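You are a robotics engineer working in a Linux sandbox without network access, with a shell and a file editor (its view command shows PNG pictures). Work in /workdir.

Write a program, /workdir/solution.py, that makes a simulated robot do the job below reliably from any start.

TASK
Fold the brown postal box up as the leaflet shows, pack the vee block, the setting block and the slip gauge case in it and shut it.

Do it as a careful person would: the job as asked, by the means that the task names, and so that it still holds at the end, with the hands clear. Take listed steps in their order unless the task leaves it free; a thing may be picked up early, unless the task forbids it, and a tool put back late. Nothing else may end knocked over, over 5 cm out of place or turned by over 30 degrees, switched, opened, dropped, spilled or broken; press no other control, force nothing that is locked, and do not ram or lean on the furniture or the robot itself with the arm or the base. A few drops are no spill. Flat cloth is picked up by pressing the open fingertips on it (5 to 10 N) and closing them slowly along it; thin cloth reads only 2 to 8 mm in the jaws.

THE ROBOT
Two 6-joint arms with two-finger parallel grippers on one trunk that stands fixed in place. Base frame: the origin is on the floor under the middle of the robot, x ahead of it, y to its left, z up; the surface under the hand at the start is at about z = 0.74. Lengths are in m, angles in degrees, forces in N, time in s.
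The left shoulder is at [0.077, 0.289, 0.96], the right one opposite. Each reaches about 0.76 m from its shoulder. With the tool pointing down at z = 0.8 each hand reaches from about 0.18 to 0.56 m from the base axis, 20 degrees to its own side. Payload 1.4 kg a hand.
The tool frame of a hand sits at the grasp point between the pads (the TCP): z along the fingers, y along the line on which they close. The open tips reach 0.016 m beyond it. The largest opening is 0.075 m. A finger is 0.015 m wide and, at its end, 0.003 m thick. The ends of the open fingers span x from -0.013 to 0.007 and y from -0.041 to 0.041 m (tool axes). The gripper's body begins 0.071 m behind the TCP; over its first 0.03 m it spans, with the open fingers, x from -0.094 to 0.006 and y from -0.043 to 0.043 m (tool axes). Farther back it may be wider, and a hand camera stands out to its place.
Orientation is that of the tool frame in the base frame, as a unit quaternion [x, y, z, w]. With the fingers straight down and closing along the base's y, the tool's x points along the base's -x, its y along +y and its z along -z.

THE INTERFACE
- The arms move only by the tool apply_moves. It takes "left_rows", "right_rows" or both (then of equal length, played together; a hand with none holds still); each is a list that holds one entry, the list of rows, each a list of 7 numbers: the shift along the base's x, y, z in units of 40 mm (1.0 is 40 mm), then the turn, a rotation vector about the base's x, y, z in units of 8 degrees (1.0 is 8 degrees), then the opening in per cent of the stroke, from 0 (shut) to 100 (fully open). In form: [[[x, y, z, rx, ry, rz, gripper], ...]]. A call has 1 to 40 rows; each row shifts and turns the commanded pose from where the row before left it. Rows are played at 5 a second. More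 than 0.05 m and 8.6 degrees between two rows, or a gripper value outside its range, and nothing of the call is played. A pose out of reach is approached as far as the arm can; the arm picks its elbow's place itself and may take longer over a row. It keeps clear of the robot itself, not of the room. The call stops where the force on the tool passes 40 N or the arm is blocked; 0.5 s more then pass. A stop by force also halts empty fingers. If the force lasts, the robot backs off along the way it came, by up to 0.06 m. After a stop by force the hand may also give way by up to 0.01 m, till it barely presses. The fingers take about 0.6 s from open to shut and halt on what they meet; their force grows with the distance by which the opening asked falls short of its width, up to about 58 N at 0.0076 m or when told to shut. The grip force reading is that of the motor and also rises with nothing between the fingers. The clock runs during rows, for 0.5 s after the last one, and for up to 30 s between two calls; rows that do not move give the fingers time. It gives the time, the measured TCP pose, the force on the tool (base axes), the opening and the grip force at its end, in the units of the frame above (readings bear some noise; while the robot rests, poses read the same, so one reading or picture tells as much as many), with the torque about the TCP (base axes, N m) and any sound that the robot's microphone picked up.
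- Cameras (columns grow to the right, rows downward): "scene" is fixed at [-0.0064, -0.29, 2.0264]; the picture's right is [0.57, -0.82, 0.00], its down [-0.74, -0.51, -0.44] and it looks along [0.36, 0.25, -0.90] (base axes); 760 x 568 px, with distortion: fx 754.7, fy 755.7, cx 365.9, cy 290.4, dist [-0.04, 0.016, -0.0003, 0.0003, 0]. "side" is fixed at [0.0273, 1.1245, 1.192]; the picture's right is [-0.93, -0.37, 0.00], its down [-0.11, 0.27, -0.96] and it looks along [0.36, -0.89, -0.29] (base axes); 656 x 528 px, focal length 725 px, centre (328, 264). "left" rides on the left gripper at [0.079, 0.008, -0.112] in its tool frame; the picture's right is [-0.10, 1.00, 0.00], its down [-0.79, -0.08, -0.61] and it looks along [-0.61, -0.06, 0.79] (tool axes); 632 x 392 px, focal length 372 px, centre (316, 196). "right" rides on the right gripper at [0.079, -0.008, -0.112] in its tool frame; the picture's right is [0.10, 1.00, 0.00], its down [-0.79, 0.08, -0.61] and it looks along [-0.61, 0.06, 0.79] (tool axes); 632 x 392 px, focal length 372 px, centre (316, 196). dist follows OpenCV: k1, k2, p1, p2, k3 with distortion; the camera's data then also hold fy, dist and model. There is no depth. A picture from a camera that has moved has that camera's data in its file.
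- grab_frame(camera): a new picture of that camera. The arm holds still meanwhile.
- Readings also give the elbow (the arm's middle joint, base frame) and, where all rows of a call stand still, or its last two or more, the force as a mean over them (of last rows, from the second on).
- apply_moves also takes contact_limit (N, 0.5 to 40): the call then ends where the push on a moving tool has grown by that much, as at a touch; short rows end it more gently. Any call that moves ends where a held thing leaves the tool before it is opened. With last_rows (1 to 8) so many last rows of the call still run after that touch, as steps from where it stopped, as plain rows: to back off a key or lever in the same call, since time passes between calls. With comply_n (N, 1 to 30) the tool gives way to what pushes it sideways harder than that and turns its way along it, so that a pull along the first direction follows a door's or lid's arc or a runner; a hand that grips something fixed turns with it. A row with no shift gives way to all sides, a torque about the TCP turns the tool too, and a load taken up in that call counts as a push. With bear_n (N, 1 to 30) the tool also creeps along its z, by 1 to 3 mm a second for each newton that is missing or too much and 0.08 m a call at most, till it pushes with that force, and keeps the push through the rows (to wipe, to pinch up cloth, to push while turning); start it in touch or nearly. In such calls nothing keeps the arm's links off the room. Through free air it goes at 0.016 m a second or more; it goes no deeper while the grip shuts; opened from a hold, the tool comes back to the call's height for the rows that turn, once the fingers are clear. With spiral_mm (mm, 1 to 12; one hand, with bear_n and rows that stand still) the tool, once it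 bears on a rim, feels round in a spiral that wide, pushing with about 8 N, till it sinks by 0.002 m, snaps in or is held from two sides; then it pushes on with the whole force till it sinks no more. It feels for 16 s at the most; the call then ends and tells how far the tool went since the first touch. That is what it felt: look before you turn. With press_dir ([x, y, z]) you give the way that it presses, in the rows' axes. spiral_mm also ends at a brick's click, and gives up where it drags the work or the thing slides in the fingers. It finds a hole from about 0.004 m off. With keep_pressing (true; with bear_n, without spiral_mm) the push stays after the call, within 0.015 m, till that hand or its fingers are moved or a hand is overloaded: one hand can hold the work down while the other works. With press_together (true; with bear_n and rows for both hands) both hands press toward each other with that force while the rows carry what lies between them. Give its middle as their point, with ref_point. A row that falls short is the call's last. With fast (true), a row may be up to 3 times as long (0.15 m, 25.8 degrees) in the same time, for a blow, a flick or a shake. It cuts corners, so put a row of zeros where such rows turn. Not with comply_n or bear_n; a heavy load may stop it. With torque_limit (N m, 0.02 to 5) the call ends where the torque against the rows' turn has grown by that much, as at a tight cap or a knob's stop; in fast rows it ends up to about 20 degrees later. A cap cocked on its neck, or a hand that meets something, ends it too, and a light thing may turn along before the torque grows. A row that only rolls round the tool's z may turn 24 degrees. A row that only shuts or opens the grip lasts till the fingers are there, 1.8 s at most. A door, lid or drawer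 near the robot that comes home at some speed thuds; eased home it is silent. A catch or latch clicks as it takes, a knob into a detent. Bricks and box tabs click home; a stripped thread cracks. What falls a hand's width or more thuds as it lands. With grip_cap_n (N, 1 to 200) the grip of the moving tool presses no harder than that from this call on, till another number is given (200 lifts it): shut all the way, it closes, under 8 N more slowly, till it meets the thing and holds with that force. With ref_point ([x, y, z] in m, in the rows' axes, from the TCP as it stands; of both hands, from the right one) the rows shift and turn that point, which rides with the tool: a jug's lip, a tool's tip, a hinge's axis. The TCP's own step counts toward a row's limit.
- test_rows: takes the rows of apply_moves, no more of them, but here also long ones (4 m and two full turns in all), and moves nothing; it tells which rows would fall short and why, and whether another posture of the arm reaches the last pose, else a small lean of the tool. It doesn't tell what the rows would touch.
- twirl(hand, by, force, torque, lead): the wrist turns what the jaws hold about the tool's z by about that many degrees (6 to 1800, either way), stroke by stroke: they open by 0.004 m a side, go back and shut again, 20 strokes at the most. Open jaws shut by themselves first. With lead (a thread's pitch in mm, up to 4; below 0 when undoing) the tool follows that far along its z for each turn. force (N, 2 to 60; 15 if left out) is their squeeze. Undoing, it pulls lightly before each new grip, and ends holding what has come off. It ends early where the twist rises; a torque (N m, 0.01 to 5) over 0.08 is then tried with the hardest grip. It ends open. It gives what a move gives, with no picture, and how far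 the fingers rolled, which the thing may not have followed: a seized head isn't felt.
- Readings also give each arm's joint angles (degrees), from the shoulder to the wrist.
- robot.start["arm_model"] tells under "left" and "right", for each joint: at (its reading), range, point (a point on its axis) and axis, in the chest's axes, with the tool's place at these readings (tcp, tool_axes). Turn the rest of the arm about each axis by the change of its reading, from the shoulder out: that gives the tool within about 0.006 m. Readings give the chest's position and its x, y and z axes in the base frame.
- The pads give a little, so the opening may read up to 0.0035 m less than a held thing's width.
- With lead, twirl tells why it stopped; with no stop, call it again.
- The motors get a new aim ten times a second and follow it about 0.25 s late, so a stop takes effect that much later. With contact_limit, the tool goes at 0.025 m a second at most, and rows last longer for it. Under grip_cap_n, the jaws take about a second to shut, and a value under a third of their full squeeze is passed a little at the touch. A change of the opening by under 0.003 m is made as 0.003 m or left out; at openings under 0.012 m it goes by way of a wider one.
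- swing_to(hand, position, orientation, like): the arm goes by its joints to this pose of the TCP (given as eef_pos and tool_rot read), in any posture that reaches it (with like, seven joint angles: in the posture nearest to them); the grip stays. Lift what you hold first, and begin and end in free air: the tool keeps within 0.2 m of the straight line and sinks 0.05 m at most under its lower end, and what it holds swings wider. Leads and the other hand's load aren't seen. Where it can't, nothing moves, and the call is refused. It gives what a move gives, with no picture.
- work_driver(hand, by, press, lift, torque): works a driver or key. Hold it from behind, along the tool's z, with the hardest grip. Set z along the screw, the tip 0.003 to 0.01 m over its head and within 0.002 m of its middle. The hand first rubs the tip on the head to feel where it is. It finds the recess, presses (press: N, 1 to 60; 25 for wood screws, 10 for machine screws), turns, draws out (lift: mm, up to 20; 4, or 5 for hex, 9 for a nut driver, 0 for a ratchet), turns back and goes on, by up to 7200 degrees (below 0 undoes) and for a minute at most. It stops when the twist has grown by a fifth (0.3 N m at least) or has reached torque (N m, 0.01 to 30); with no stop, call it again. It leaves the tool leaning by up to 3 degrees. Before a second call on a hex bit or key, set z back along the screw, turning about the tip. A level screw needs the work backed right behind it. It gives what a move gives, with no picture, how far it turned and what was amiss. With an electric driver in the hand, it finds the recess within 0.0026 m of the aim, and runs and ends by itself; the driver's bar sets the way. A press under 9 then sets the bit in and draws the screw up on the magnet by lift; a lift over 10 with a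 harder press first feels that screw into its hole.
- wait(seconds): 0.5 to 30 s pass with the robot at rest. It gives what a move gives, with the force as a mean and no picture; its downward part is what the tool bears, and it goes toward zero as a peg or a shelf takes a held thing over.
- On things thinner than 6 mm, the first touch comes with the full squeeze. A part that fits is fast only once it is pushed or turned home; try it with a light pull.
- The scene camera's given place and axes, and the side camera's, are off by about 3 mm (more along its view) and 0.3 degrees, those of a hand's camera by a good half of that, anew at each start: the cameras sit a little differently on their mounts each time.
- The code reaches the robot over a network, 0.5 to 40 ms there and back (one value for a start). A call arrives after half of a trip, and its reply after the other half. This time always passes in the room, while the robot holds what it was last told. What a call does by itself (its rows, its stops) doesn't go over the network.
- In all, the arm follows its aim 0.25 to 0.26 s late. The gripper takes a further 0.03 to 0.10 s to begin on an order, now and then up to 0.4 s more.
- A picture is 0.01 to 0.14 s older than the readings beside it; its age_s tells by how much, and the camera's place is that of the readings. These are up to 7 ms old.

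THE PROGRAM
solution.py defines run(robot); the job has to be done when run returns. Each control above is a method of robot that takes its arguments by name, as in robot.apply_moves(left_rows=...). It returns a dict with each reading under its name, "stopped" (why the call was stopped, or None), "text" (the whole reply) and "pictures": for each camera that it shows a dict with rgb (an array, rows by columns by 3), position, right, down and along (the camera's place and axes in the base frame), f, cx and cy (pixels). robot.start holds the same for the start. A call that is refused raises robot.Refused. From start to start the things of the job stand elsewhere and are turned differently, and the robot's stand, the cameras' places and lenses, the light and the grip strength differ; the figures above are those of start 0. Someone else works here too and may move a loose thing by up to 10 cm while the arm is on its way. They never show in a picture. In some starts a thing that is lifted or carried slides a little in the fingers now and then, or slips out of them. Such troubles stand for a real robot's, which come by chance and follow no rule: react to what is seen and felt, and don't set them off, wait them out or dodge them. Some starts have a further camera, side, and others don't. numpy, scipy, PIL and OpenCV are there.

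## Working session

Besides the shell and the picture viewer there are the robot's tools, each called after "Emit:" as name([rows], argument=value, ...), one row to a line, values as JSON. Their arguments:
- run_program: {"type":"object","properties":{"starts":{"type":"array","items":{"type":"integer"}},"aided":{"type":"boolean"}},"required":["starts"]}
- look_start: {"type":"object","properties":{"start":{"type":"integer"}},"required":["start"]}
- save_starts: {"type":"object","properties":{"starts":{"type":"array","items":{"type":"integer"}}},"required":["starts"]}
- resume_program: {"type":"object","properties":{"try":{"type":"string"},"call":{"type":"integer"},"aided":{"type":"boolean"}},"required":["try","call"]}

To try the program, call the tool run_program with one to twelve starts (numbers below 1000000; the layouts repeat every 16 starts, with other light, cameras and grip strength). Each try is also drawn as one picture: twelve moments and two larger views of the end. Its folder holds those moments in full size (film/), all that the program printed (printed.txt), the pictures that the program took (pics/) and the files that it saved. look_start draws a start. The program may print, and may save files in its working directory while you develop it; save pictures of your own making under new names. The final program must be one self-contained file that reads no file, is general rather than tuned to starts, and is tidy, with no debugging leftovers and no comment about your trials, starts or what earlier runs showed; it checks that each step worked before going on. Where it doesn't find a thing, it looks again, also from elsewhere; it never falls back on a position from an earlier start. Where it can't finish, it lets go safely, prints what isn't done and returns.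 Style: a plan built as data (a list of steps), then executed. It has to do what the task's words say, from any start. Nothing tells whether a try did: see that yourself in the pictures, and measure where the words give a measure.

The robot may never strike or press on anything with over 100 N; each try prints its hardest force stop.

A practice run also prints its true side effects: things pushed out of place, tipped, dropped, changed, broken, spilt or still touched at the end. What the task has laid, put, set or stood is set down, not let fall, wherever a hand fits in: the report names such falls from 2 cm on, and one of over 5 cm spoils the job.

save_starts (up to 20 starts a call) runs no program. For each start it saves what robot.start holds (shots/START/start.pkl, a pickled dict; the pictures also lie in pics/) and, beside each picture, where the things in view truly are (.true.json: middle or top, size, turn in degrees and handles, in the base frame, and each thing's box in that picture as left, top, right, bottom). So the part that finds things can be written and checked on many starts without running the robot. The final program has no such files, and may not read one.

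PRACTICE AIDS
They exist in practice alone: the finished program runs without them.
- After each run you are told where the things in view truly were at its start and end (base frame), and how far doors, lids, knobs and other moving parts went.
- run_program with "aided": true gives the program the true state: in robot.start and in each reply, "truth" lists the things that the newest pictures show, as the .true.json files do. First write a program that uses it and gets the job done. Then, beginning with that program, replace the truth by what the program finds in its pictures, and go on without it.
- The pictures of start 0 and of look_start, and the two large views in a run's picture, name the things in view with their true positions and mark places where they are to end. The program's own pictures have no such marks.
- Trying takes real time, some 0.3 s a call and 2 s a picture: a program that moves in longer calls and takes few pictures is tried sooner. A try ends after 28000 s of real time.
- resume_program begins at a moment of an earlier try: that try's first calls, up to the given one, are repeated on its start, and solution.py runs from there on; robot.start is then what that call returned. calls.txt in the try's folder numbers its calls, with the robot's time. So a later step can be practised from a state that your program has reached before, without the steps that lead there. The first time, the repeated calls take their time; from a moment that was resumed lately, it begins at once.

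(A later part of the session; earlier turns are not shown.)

View /workdir/v/leaf.png

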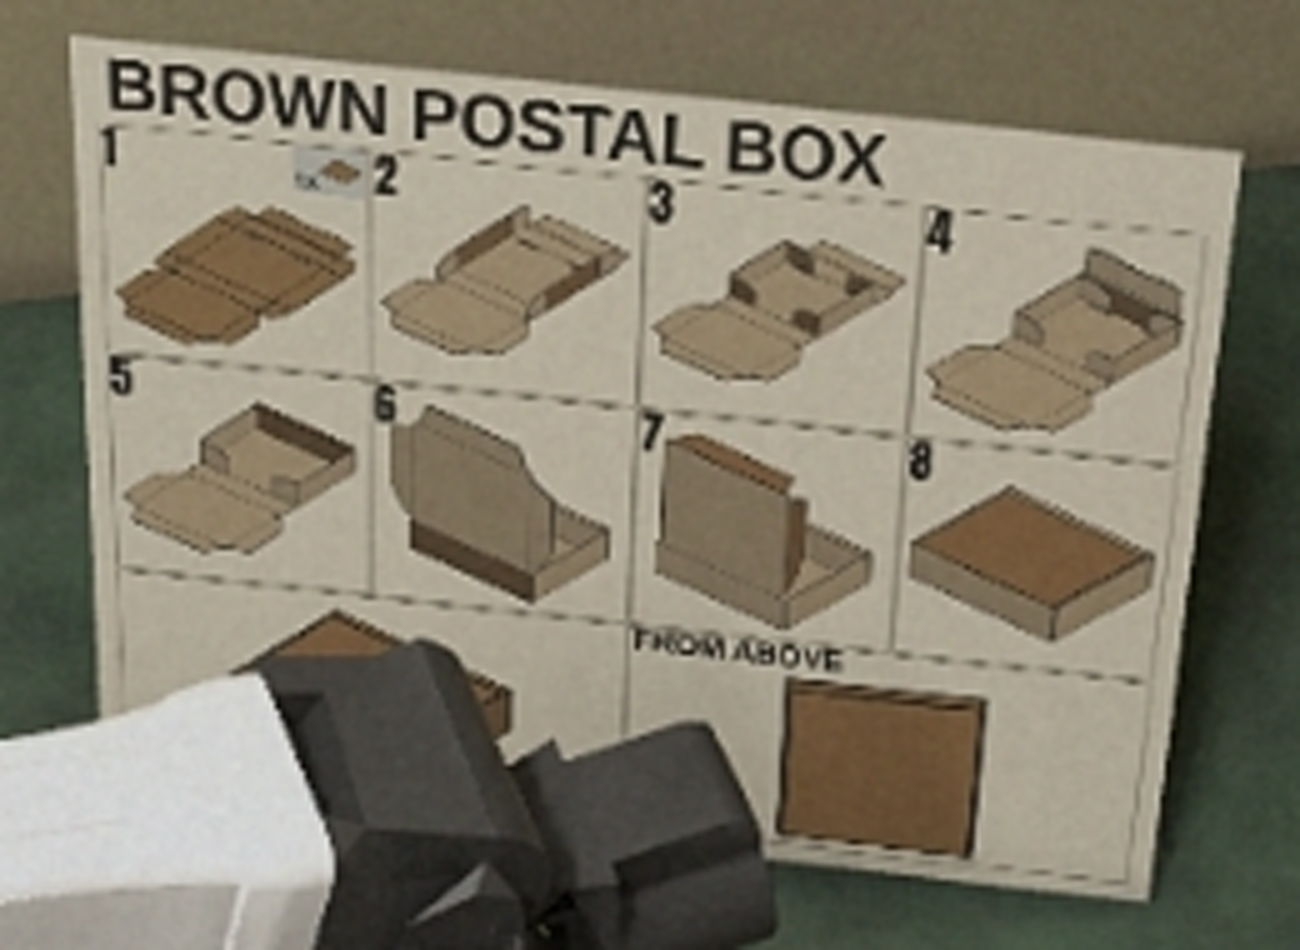

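View /workdir/v/sc0.png

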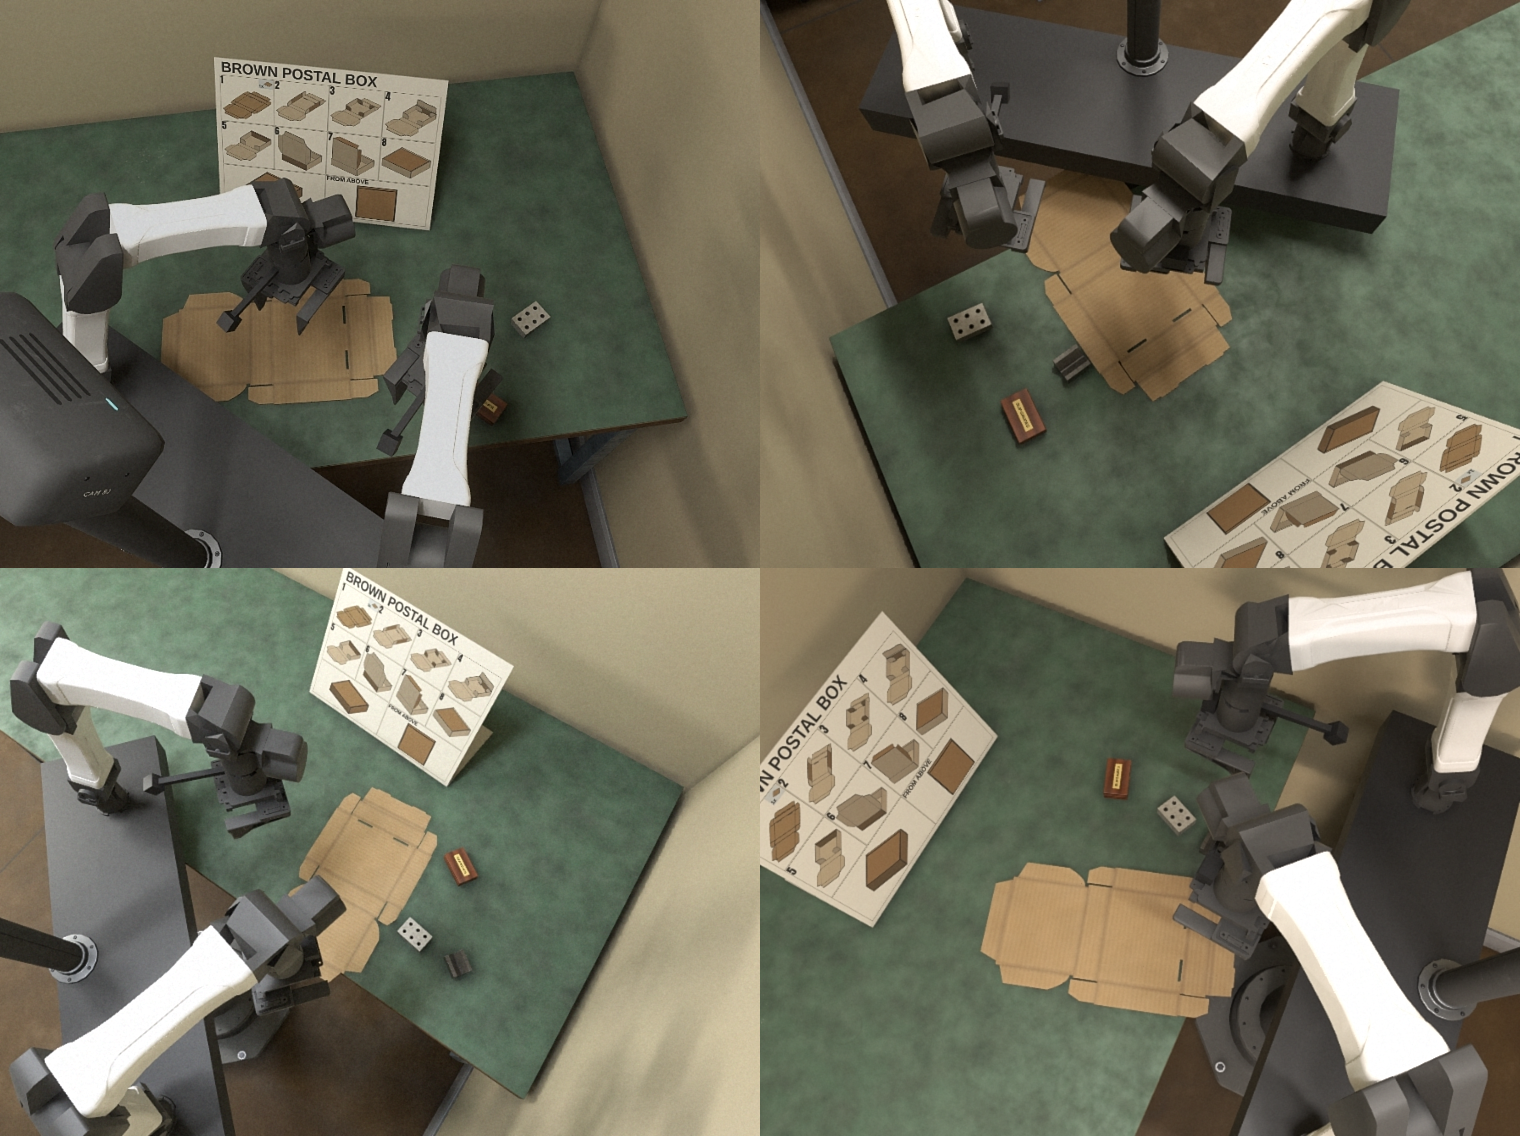

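View /workdir/v/sc1.png

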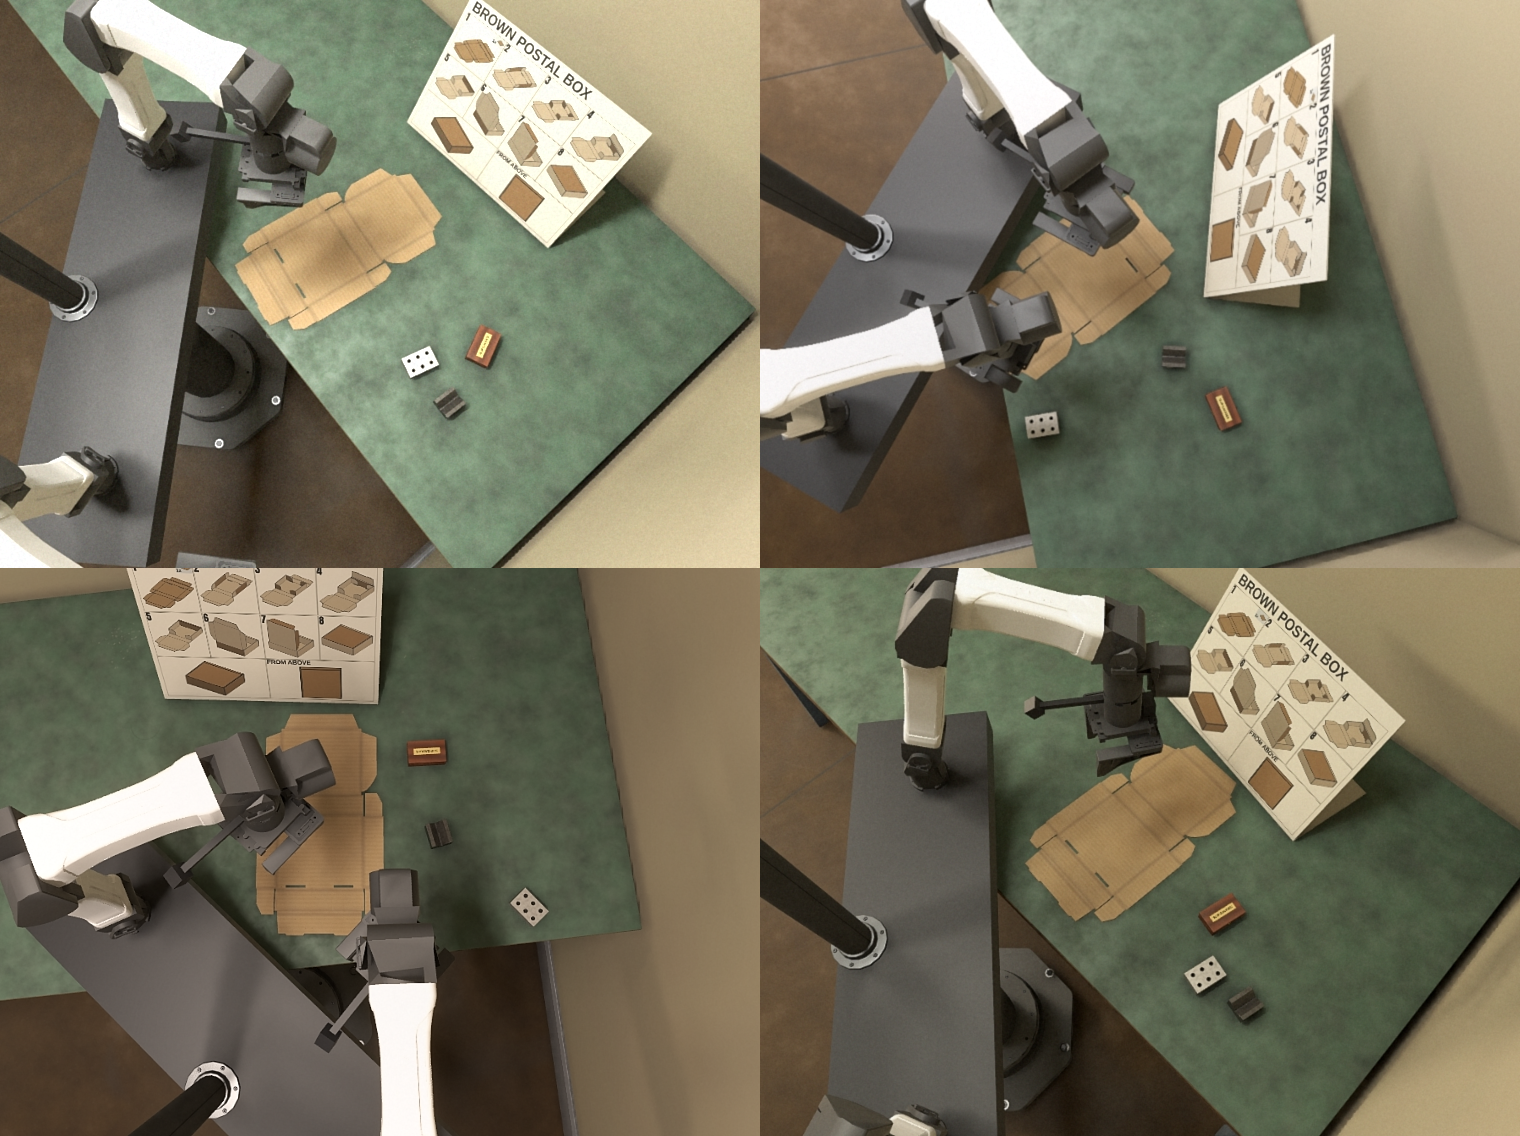

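View /workdir/v/sc2.png

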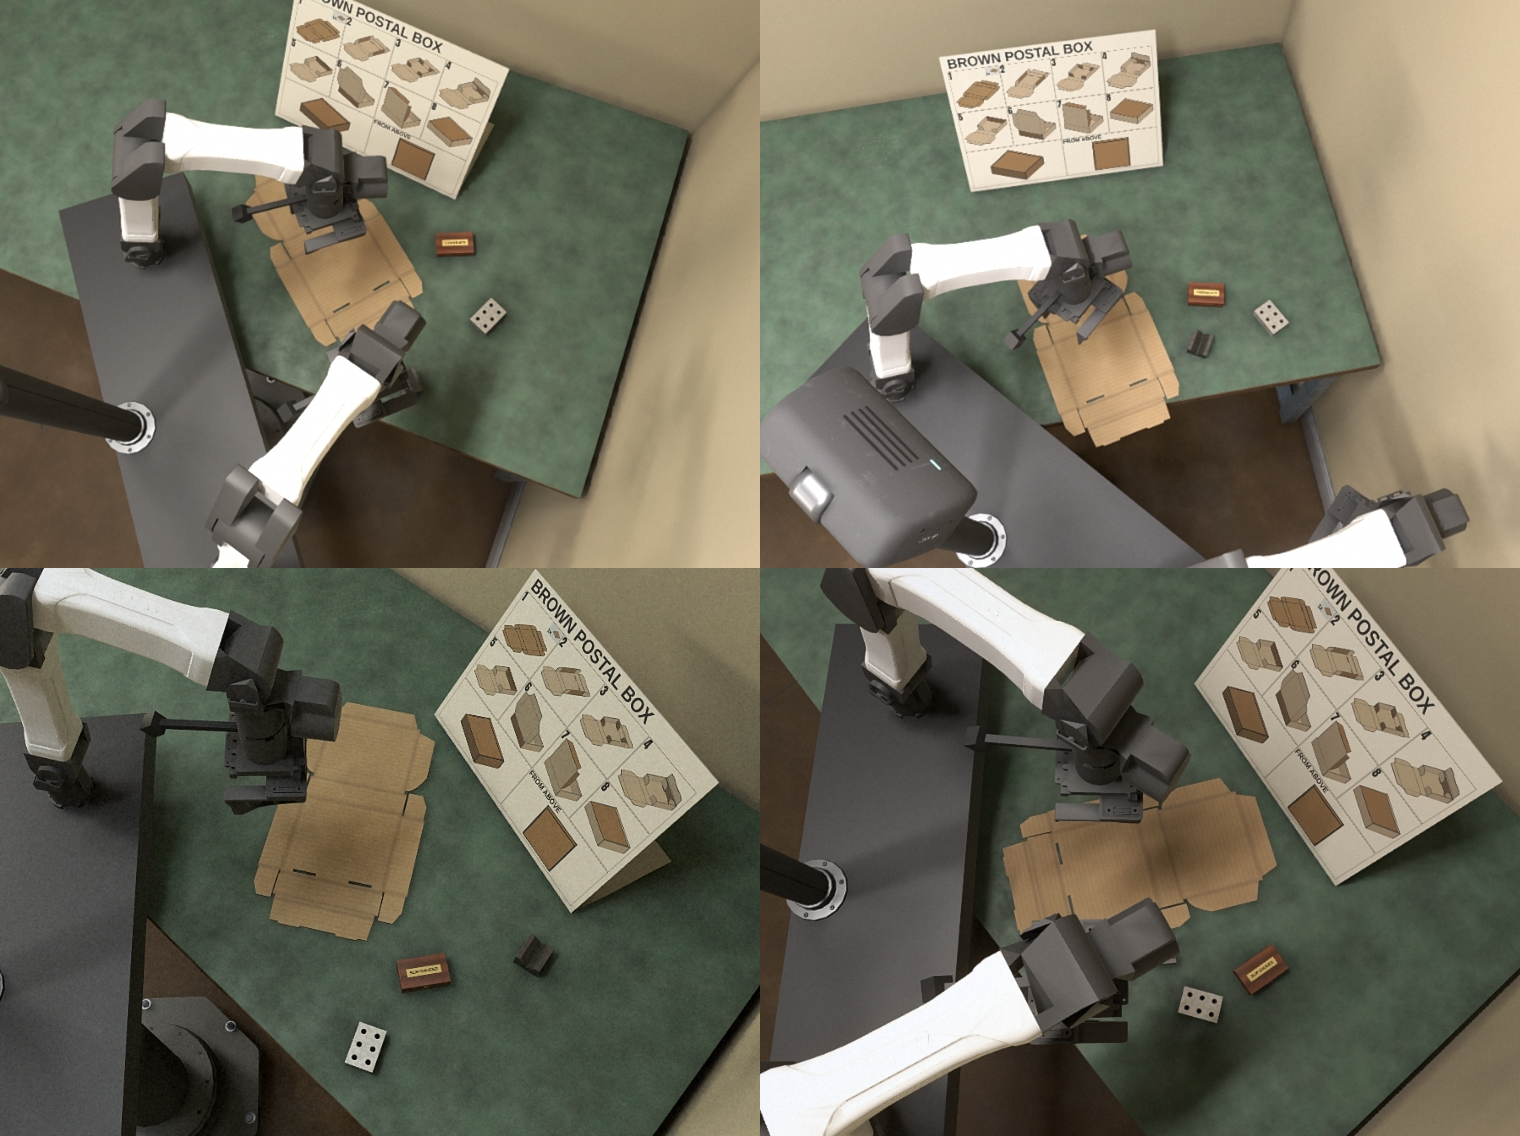

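View /workdir/v/sc3.png

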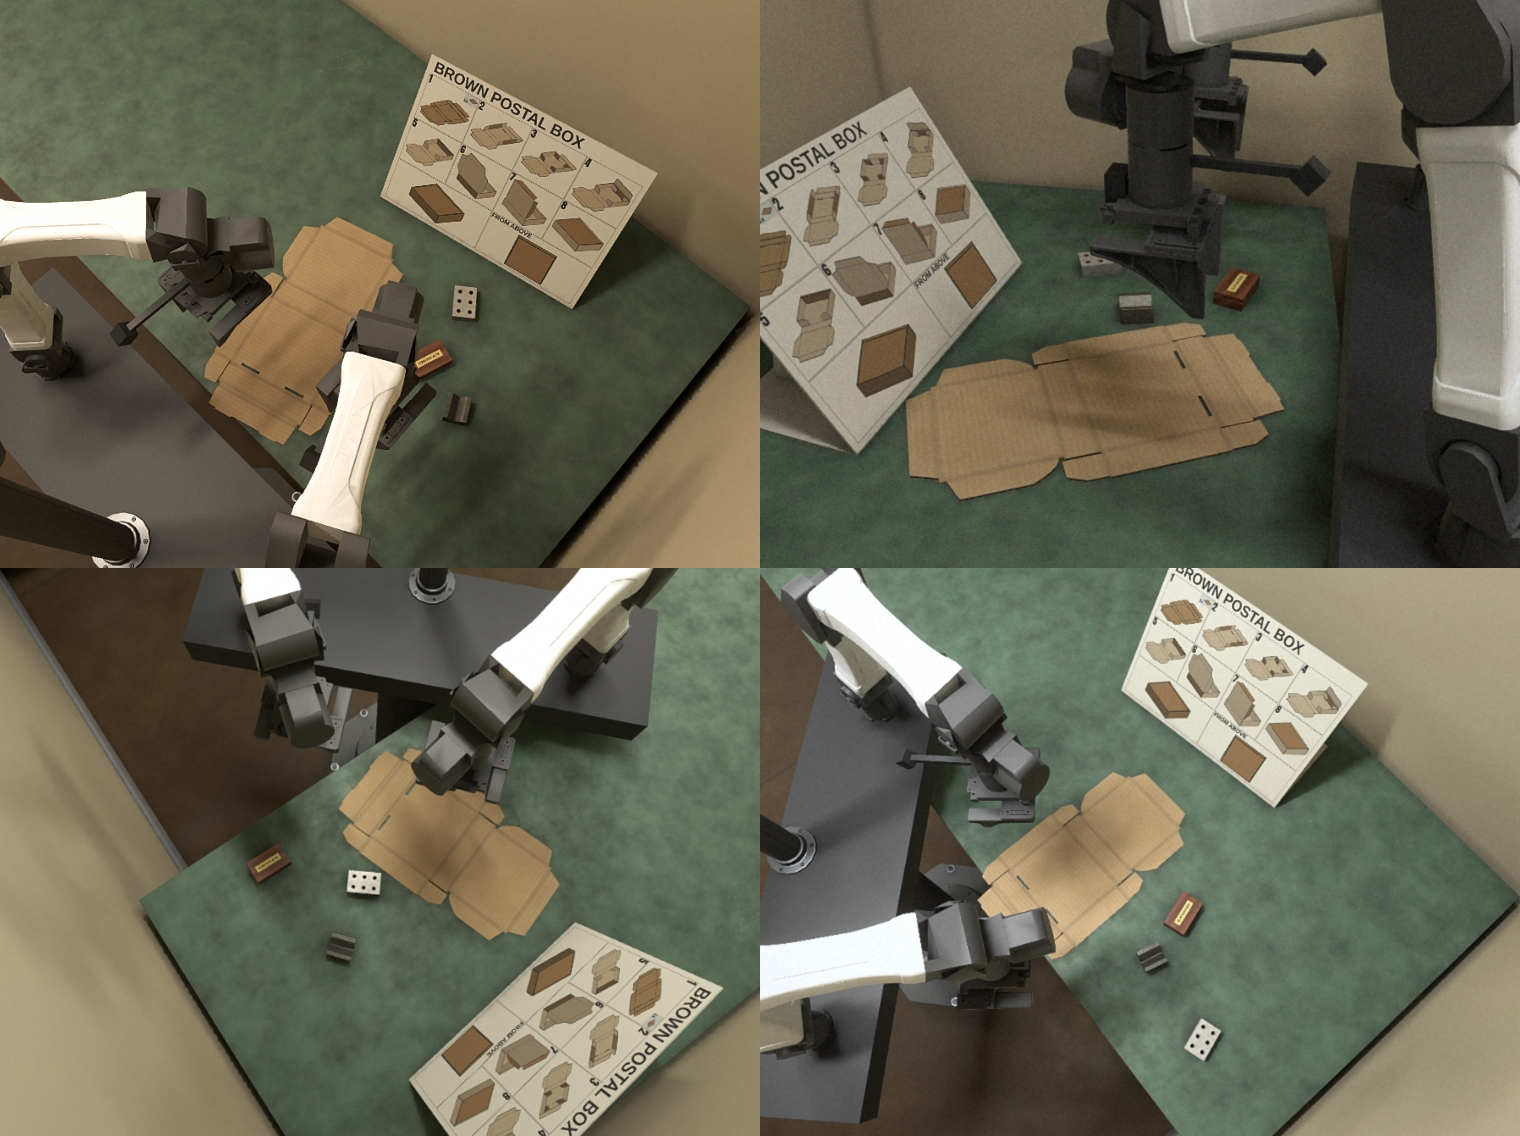

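```bash
cd /workdir; cat > geo.py <<'E'
import json, numpy as np, collections
acc=collections.defaultdict(list)
for s in range(16):
    T={}
    for c in ['scene','left','right','side']:
        for t in json.load(open(f'shots/{s}/pics/000_{c}.true.json'))['things']:
            T[t['name']]=t
    b=T['brown postal box']; c=np.array(b['centre']); a=np.radians(b['yaw'])
    R=np.array([[np.cos(a),-np.sin(a),0],[np.sin(a),np.cos(a),0],[0,0,1]])
    for n,t in T.items():
        if 'moves' in t:
            acc[n].append(np.r_[(np.array(t['centre'])-c)@R,(np.array(t['pivot'])-c)@R,np.array(t['axis'])@R, (np.array(t['handles'][0])-c)@R if 'handles' in t else [0,0,0], t['shut_open']])
    print(s,[n for n in T if 'postal' not in n])
np.set_printoptions(precision=4,suppress=True,linewidth=200)
for n,v in acc.items():
    v=np.array(v); print(n[16:].ljust(18),len(v),v.mean(0), v.std(0).max())
E
python3 geo.py
python3 -c "
import pickle
for s in range(16):
    d=pickle.load(open(f'shots/{s}/start.pkl','rb'))
    print(s,d['left_eef_pos'],d['right_eef_pos'],d['chest position'],list(d['pictures']),d['pictures']['scene']['position'],d['pictures']['scene']['f'], d['pictures']['left']['f'])
"
```

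```text
0 ['vee block', 'setting block', 'slip gauge case']
1 ['vee block', 'setting block', 'slip gauge case']
2 ['vee block', 'setting block', 'slip gauge case']
3 ['vee block', 'setting block', 'slip gauge case']
4 ['vee block', 'setting block', 'slip gauge case']
5 ['vee block', 'setting block', 'slip gauge case']
6 ['vee block', 'setting block', 'slip gauge case']
7 ['vee block', 'setting block', 'slip gauge case']
8 ['vee block', 'setting block', 'slip gauge case']
9 ['vee block', 'setting block', 'slip gauge case']
10 ['vee block', 'setting block', 'slip gauge case']
11 ['vee block', 'setting block', 'slip gauge case']
12 ['vee block', 'setting block', 'slip gauge case']
13 ['vee block', 'setting block', 'slip gauge case']
14 ['vee block', 'setting block', 'slip gauge case']
15 ['vee block', 'setting block', 'slip gauge case']
 left side         13 [-0.1006 -0.      0.     -0.0815  0.0001  0.      0.0011  1.0001  0.      0.      0.      0.     90.      0.    ] 0.004176527546289811
 back wall         16 [ 0.0001  0.0907  0.     -0.0001  0.0715  0.      1.0001 -0.0011  0.      0.      0.      0.     90.      0.    ] 0.004036238381148212
 left back ear     16 [-0.1003  0.0901  0.     -0.1012  0.0682  0.      1.0001 -0.0011  0.     -0.0926  0.1056  0.     90.      0.    ] 0.004036238381148212
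 front wall        16 [ 0.0001 -0.0907  0.     -0.     -0.0715  0.     -1.0001  0.0011  0.      0.      0.      0.     90.      0.    ] 0.004036238381148212
 left front ear    13 [-0.1004 -0.0916  0.     -0.1013 -0.0681  0.     -1.0001  0.0011  0.     -0.0925 -0.1089  0.     90.      0.    ] 0.004176527546289805
 right side        16 [ 0.1007  0.      0.      0.0816 -0.0001  0.     -0.0011 -1.0001  0.      0.      0.      0.     90.      0.    ] 0.004036238381148221
 lid               11 [ 0.0003  0.1764  0.      0.0001  0.1095  0.      0.9993 -0.0026  0.      0.      0.      0.     90.      0.    ] 0.0032729757695708775
 left lid wing     15 [-0.0911  0.1788  0.     -0.0771  0.1764  0.      0.0009  0.9999  0.     -0.099   0.1869  0.     90.      0.    ] 0.004125126423642172
 wall top          16 [-0.0001 -0.1131  0.     -0.0001 -0.1097  0.     -1.0001  0.0011  0.      0.      0.      0.     90.      0.    ] 0.004036238381148212
 right back ear    13 [ 0.1004  0.09    0.      0.1013  0.0682  0.      1.0003 -0.0006  0.      0.0963  0.1058  0.     90.      0.    ] 0.004133924936958898
 inner wall        14 [-0.0001 -0.1352  0.     -0.     -0.1164  0.     -1.      0.0012  0.     -0.0002 -0.1455  0.     90.      0.    ] 0.004048135362416026
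 right front ear   12 [ 0.1007 -0.0915  0.      0.1012 -0.068   0.     -1.0009  0.0004  0.      0.0963 -0.1091  0.     90.      0.    ] 0.003943948784421021
 lid flap          3 [-0.001   0.2574  0.     -0.0009  0.2428  0.      1.0002 -0.0013  0.     -0.0009  0.2646  0.     90.      0.    ] 0.0033562291300131926
 right lid wing    2 [ 0.0904  0.1788  0.      0.0765  0.1766  0.     -0.0005 -1.0011  0.      0.0981  0.1874  0.     90.      0.    ] 0.0039035629705327767
0 [0.3157, 0.0987, 0.9514] [0.2838, -0.1731, 1.0188] [0.0001, -0.0001, 0.96] ['scene', 'right', 'left', 'side'] [-0.0064 -0.29    2.0264] 754.7 371.5
1 [0.306, 0.1292, 0.9506] [0.3127, -0.1125, 0.9511] [-0.0, -0.0001, 0.96] ['scene', 'right', 'left', 'side'] [0.6796 0.1459 1.7257] 633.6 371.5
2 [0.3072, 0.1249, 0.9967] [0.2982, -0.1468, 1.009] [0.0001, -0.0001, 0.96] ['scene', 'right', 'left', 'side'] [ 0.4185 -0.2795  1.751 ] 495.6 371.5
3 [0.2641, 0.0736, 0.9934] [0.347, -0.1843, 0.9498] [0.0, -0.0001, 0.96] ['scene', 'right', 'left', 'side'] [0.3359 0.2994 1.7386] 599.0 371.5
4 [0.2886, 0.1671, 1.0025] [0.2728, -0.445, 0.989] [0.0, -0.0, 0.9602] ['scene', 'right', 'left', 'side'] [ 0.5057 -0.2672  1.8075] 552.9 371.5
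5 [0.2799, 0.1847, 1.0092] [0.2675, -0.0424, 0.9505] [0.0, -0.0001, 0.9599] ['scene', 'right', 'left', 'side'] [ 0.4999 -0.0143  1.7988] 534.4 371.5
6 [0.2777, 0.186, 1.0134] [0.2638, -0.0598, 0.9939] [0.0, 0.0001, 0.96] ['scene', 'right', 'left', 'side'] [ 0.2896 -0.028   1.8475] 594.3 371.5
7 [0.3583, 0.2536, 0.9487] [0.2786, -0.4365, 1.0004] [0.0002, 0.0001, 0.9602] ['scene', 'right', 'left', 'side'] [ 0.3425 -0.3289  1.7844] 606.8 371.5
8 [0.3362, 0.2085, 0.9502] [0.3224, -0.0769, 0.951] [-0.0001, -0.0001, 0.9599] ['scene', 'right', 'left', 'side'] [ 0.3019 -0.2367  2.0984] 716.8 371.5
9 [0.312, 0.1101, 0.9514] [0.2574, -0.4673, 1.0088] [-0.0, 0.0, 0.9599] ['scene', 'right', 'left', 'side'] [ 0.0518 -0.2413  2.1732] 754.7 371.5
10 [0.3211, 0.2289, 0.9507] [0.3656, -0.4596, 0.9551] [-0.0, 0.0001, 0.96] ['scene', 'right', 'left', 'side'] [ 0.4469 -0.3195  1.8039] 754.7 371.5
11 [0.3141, 0.1127, 0.9772] [0.305, -0.1288, 0.9992] [-0.0001, -0.0001, 0.9599] ['scene', 'right', 'left', 'side'] [ 0.4013 -0.1579  1.7085] 614.3 371.5
12 [0.2507, 0.1079, 1.0159] [0.2951, -0.1518, 0.9997] [0.0001, 0.0001, 0.9601] ['scene', 'right', 'left', 'side'] [ 0.1229 -0.3325  2.0177] 754.7 371.5
13 [0.3088, 0.1213, 0.9502] [0.3355, -0.2057, 0.9498] [-0.0001, -0.0, 0.9601] ['scene', 'right', 'left', 'side'] [0.221  0.7099 1.3265] 725.6 371.5
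14 [0.3147, 0.1025, 0.9505] [0.3, -0.1453, 0.9696] [-0.0, -0.0003, 0.9601] ['scene', 'right', 'left', 'side'] [0.6841 0.0118 1.7685] 552.4 371.5
15 [0.3245, 0.0822, 0.9505] [0.3414, -0.1955, 0.9498] [-0.0, -0.0002, 0.9599] ['scene', 'right', 'left', 'side'] [ 0.5663 -0.275   1.7714] 546.2 371.5
```

```bash
cd /workdir; cat > util.py <<'E'
import json, pickle, numpy as np, cv2
def project(cam,P):
    P=np.asarray(P,float); d=P-np.asarray(cam['position'])
    x=d@np.asarray(cam['right']); y=d@np.asarray(cam['down']); z=d@np.asarray(cam['along'])
    x=x/z; y=y/z
    if 'dist' in cam and cam['dist'] is not None:
        k1,k2,p1,p2,k3=cam['dist']; r2=x*x+y*y; k=1+k1*r2+k2*r2*r2+k3*r2**3
        x,y=x*k+2*p1*x*y+p2*(r2+2*x*x), y*k+p1*(r2+2*y*y)+2*p2*x*y
    return np.stack([cam['f']*x+cam['cx'],cam.get('fy',cam['f'])*y+cam['cy']],-1)
def truth(s):
    T={}
    for c in ['scene','left','right','side']:
        for t in json.load(open(f'shots/{s}/pics/000_{c}.true.json'))['things']:
            T[t['name']]=t
    return T
def start(s): return pickle.load(open(f'shots/{s}/start.pkl','rb'))
def rect(cam,c,yaw,ur,vr,res,z):
    a=np.radians(yaw); u=np.arange(ur[0],ur[1],res); v=np.arange(vr[1],vr[0],-res)
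    U,V=np.meshgrid(u,v)
    P=np.stack([c[0]+U*np.cos(a)-V*np.sin(a),c[1]+U*np.sin(a)+V*np.cos(a),U*0+z],-1)
    p=project(cam,P).astype(np.float32)
    return cv2.remap(cam['rgb'],p[...,0],p[...,1],cv2.INTER_CUBIC)
E
python3 -c "
from util import *
o=[]
for s in [13,4,7]:
    d=start(s);T=truth(s);b=T['brown postal box']
    im=rect(d['pictures']['scene'],b['centre'],b['yaw'],(-.14,.14),(-.19,.29),.0005,.743).copy()
    for u in np.arange(-.14,.14,.02):
        cv2.putText(im,'%d'%round(u*1000),(int((u+.14)/.0005)-8,12),0,.35,(255,255,0)); cv2.line(im,(int((u+.14)/.0005),15),(int((u+.14)/.0005),25),(255,255,0))
    for v in np.arange(-.18,.29,.02):
        cv2.putText(im,'%d'%round(v*1000),(12,int((.29-v)/.0005)+4),0,.35,(255,255,0)); cv2.line(im,(0,int((.29-v)/.0005)),(10,int((.29-v)/.0005)),(255,255,0))
    o.append(im)
cv2.imwrite('v/a.png',np.hstack(o)[...,::-1])
"
```

```text
(no output)
```

View /workdir/v/a.png

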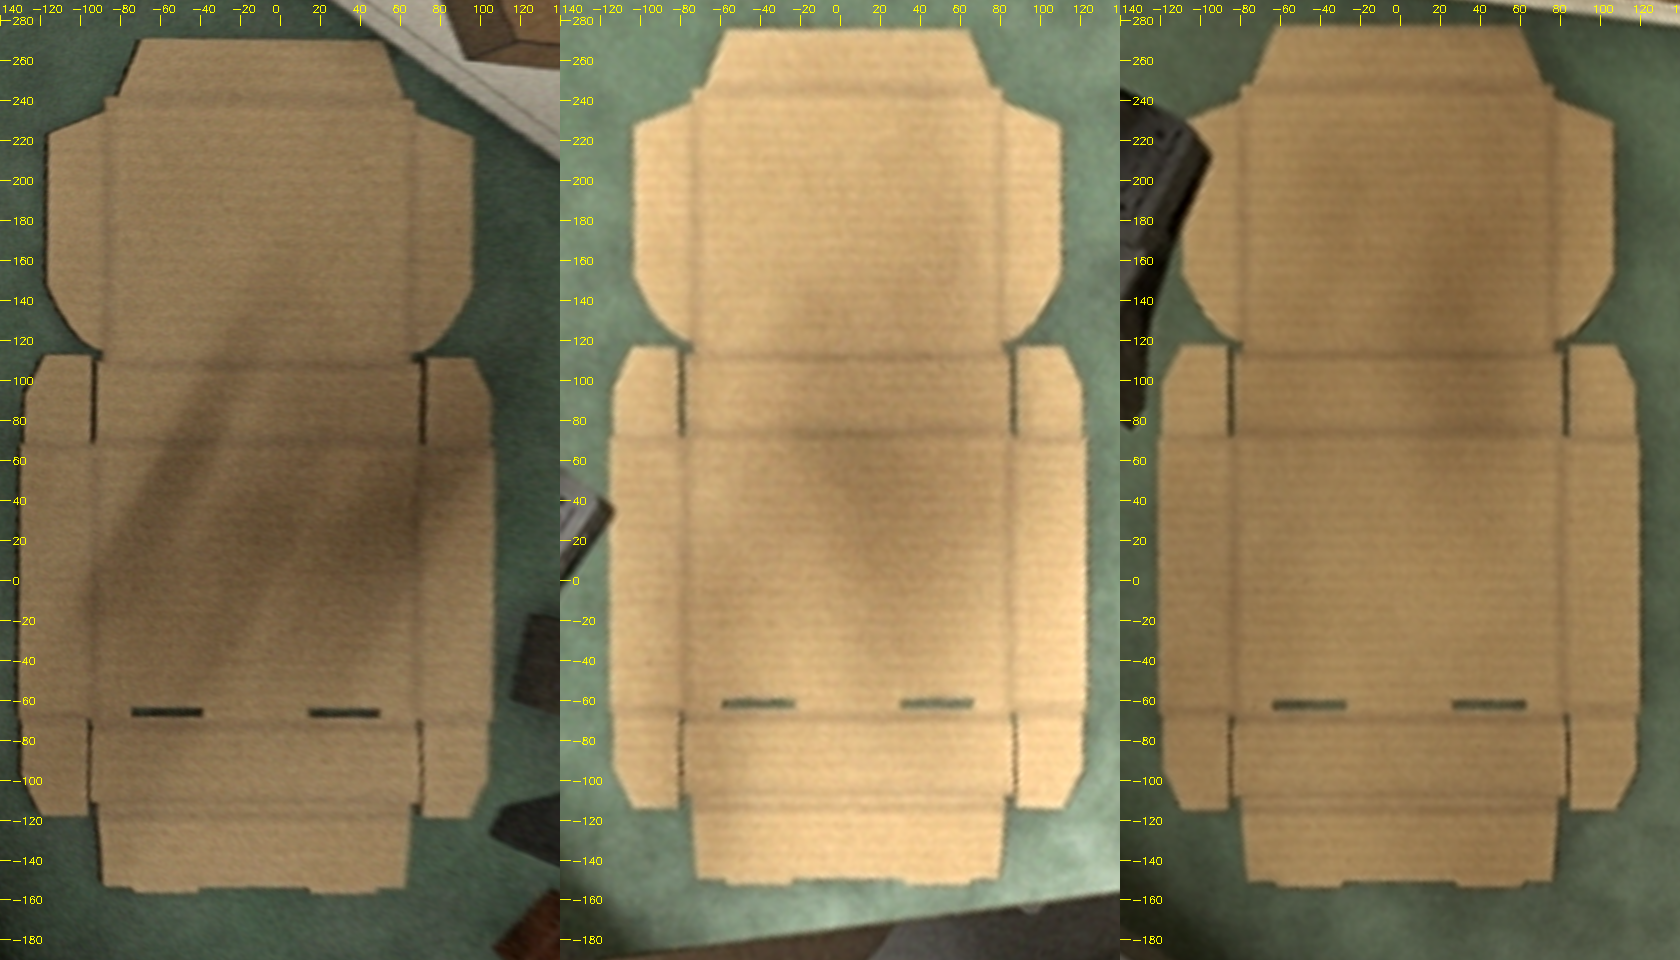

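```bash
cd /workdir; cat > solution.py <<'E'
import numpy as np, time, os, sys
def run(robot):
    print(os.getcwd(), os.listdir('.'), sys.version, os.path.exists('/workdir/util.py'))
    print([k for k in dir(robot) if not k.startswith('__')])
    print(robot.start.keys())
    print(robot.start['truth'])
    def show(r):
        print(r['t'], r['left_eef_pos'], r['left_tool_rot'], r['left_ft_force'], r['right_eef_pos'], r['stopped'], list(r['pictures']), 'truth' in r and len(r['truth']))
    t=time.time()
    r=robot.apply_moves(left_rows=[[[0,0,0,0,0,0,100]]*2]); print(time.time()-t); print(r['text']); print(r.keys()); show(r)
    for i in range(3):
        r=robot.apply_moves(left_rows=[[[0,0,0,0,0,0,100]]*2]); show(r)
    for d in ([1,0,0],[0,1,0],[0,0,-1],[0,0,1],[0,-1,0],[-1,0,0]):
        t=time.time()
        r=robot.apply_moves(left_rows=[[d+[0,0,0,100]]*2]); show(r); print(time.time()-t)
        r=robot.apply_moves(left_rows=[[[0,0,0,0,0,0,100]]*2]); show(r)
    for i in range(12):
        r=robot.apply_moves(left_rows=[[[0.025,0,0,0,0,0,100]]]); show(r)
    for i in range(12):
        r=robot.apply_moves(left_rows=[[[0.0,0,-0.025,0,0,0,100]]]); show(r)
    t=time.time()
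    r=robot.grab_frame(camera='left'); print(time.time()-t, r.keys(), r['text']); print(r.get('truth'))
    r=robot.test_rows(left_rows=[[[10,0,0,0,0,0,100]]]); print(r)
    r=robot.wait(seconds=0.5); print(r['text'])
E
```

```text
(no output)
```

Emit:
run_program(starts=[7], aided=true)

```text
start 7: the program ran to its end; ended at 34 s after 43 calls; force stops 0; side effects: none; picture: runs/002_start7/film.png
truly, at the start (base frame, m): brown postal box middle [0.376, 0.185, 0.741], turned -56.0 degrees; vee block middle [0.565, -0.147, 0.752], turned -65.0 degrees; brown postal box inside top [0.377, 0.186, 0.743], turned -56.0 degrees; setting block middle [0.505, -0.09, 0.75], turned 25.0 degrees; slip gauge case middle [0.554, 0.016, 0.751], turned 26.0 degrees; brown postal box left side middle [0.319, 0.268, 0.741], turned to 0.0 degrees (shut 90.0, open 0.0); brown postal box left back ear middle [0.394, 0.318, 0.741], turned to 0.0 degrees (shut 90.0, open 0.0); brown postal box back wall middle [0.451, 0.236, 0.741], turned to -0.0 degrees (shut 90.0, open 0.0); brown postal box left front ear middle [0.244, 0.216, 0.741], turned to 0.0 degrees (shut 90.0, open 0.0); brown postal box front wall middle [0.301, 0.134, 0.741], turned to -0.0 degrees (shut 90.0, open 0.0); brown postal box wall top middle [0.282, 0.121, 0.741], turned to 0.0 degrees (shut 90.0, open 0.0); brown postal box left lid wing middle [0.472, 0.361, 0.741], turned to 0.0 degrees (shut 90.0, open 0.0); brown postal box lid middle [0.522, 0.284, 0.741], turned to 0.0 degrees (shut 90.0, open 0.0); brown postal box right side middle [0.432, 0.102, 0.741], turned to 0.0 degrees (shut 90.0, open 0.0); brown postal box inner wall middle [0.264, 0.109, 0.741], turned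 to 0.0 degrees (shut 90.0, open 0.0); brown postal box right back ear middle [0.507, 0.152, 0.741], turned to 0.0 degrees (shut 90.0, open 0.0)
truly, at the end (base frame, m): brown postal box middle [0.376, 0.185, 0.741], turned -56.0 degrees; vee block middle [0.565, -0.147, 0.752], turned -65.0 degrees; brown postal box inside top [0.377, 0.186, 0.743], turned -56.0 degrees; setting block middle [0.505, -0.09, 0.75], turned 25.0 degrees; slip gauge case middle [0.554, 0.016, 0.751], turned 26.0 degrees; brown postal box left side middle [0.319, 0.268, 0.741], turned to 0.0 degrees (shut 90.0, open 0.0); brown postal box left back ear middle [0.394, 0.318, 0.741], turned to 0.0 degrees (shut 90.0, open 0.0); brown postal box back wall middle [0.451, 0.236, 0.741], turned to -0.0 degrees (shut 90.0, open 0.0); brown postal box left front ear middle [0.244, 0.216, 0.741], turned to 0.0 degrees (shut 90.0, open 0.0); brown postal box front wall middle [0.301, 0.134, 0.741], turned to -0.0 degrees (shut 90.0, open 0.0); brown postal box left lid wing middle [0.472, 0.361, 0.741], turned to 0.0 degrees (shut 90.0, open 0.0); brown postal box lid middle [0.522, 0.284, 0.741], turned to 0.0 degrees (shut 90.0, open 0.0); brown postal box wall top middle [0.282, 0.121, 0.741], turned to 0.0 degrees (shut 90.0, open 0.0); brown postal box right side middle [0.432, 0.102, 0.741], turned to 0.0 degrees (shut 90.0, open 0.0); brown postal box right back ear middle [0.507, 0.152, 0.741], turned to 0.0 degrees (shut 90.0, open 0.0); brown postal box inner wall middle [0.264, 0.109, 0.741], turned to 0.0 degrees (shut 90.0, open 0.0)
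truly, parts that move: brown postal box left side turns from 90 (shut) to 0 (open) degrees: 0 at the start, 0 to 0 on the way, 0 at the end; brown postal box left back ear turns from 90 (shut) to 0 (open) degrees: 0 at the start, 0 to 0 on the way, 0 at the end; brown postal box back wall turns from 90 (shut) to 0 (open) degrees: -0 at the start, -0 to -0 on the way, -0 at the end; brown postal box left front ear turns from 90 (shut) to 0 (open) degrees: 0 at the start, 0 to 0 on the way, 0 at the end; brown postal box front wall turns from 90 (shut) to 0 (open) degrees: -0 at the start, -0 to -0 on the way, -0 at the end; brown postal box wall top turns from 90 (shut) to 0 (open) degrees: 0 at the start, 0 to 0 on the way, 0 at the end; brown postal box left lid wing turns from 90 (shut) to 0 (open) degrees: 0 at the start, 0 to 0 on the way, 0 at the end; brown postal box lid turns from 90 (shut) to 0 (open) degrees: 0 at the start, 0 to 0 on the way, 0 at the end
'shut_open': [90.0, 0.0]}, {'name': 'brown postal box left front ear', 'centre': [0.244, 0.216, 0.741], 'handles': [[0.234, 0.2, 0.741]], 'moves': 'turns', 'axis': [-0.56, 0.83, 0.0], 'pivot': [0.262, 0.23, 0.741], 'now': 0.0, 'shut_open': [90.0, 0.0]}, {'name': 'brown postal box front wall', 'centre': [0.301, 0.134, 0.741], 'moves': 'turns', 'axis': [-0.56, 0.83, 0.0], 'pivot': [0.317, 0.144, 0.741], 'now': -0.0, 'shut_open': [90.0, 0.0]}, {'name': 'brown postal box left lid wing', 'centre': [0.472, 0.361, 0.741], 'handles': [[0.475, 0.372, 0.741]], 'moves': 'turns', 'axis': [0.83, 0.56, 0.0], 'pivot': [0.478, 0.348, 0.741], 'now': 0.0, 'shut_open': [90.0, 0.0]}, {'name': 'brown postal box lid', 'centre': [0.522, 0.284, 0.741], 'moves': 'turns', 'axis': [0.56, -0.83, 0.0], 'pivot': [0.466, 0.246, 0.741], 'now':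 0.0, 'shut_open': [90.0, 0.0]}, {'name': 'brown postal box wall top', 'centre': [0.282, 0.121, 0.741], 'moves': 'turns', 'axis': [-0.56, 0.83, 0.0], 'pivot': [0.285, 0.123, 0.741], 'now': 0.0, 'shut_open': [90.0, 0.0]}, {'name': 'brown postal box right side', 'centre': [0.432, 0.102, 0.741], 'moves': 'turns', 'axis': [-0.83, -0.56, 0.0], 'pivot': [0.422, 0.117, 0.741], 'now': 0.0, 'shut_open': [90.0, 0.0]}, {'name': 'brown postal box right back ear', 'centre': [0.507, 0.152, 0.741], 'handles': [[0.517, 0.165, 0.741]], 'moves': 'turns', 'axis': [0.56, -0.83, 0.0], 'pivot': [0.489, 0.139, 0.741], 'now': 0.0, 'shut_open': [90.0, 0.0]}, {'name': 'brown postal box inner wall', 'centre': [0.264, 0.109, 0.741], 'handles': [[0.255, 0.103, 0.741]], 'moves': 'turns', 'axis': [-0.56, 0.83, 0.0], 'pivot': [0.28, 0.119, 0.741], 'now': 0.0, 'shut_open': [90.0, 0.0]}], 'pictures': {}}
t: 33.9
left_eef_pos: [0.372, 0.2541, 0.9447]
left_tool_rot: [0.004, 1.0, -0.007, 0.008]
left_ft_force: [0.2, 0.4, 1.9]
left_mean force: [0.24, 0.52, 2.46]
left_wrist_torque: [-0.02, 0.04, -0.01]
left_gripper_width: 0.075
left_finger_force: 0.0
left_joint angles: [7.1, 18.5, 0.0, 90.9, 69.6, 89.3, 6.5]
left_elbow: [0.1632, 0.287, 1.21]
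right_eef_pos: [0.2787, -0.4365, 1.0004]
right_tool_rot: [0.006, 1.0, -0.004, -0.008]
right_ft_force: [-0.2, -0.3, -0.4]
right_mean force: [0.05, -0.11, 0.04]
right_wrist_torque: [0.01, 0.03, 0.0]
right_gripper_width: 0.075
right_finger_force: 0.1
right_joint angles: [-27.1, 5.8, 0.0, 94.0, 80.7, 90.8, -26.4]
right_elbow: [0.1019, -0.3211, 1.2231]
chest position: [0.0002, 0.0001, 0.9602]
chest axes: [[1.0, 0.0, 0.0], [0.0, 1.0, 0.0], [0.0, 0.0, 1.0]]
```

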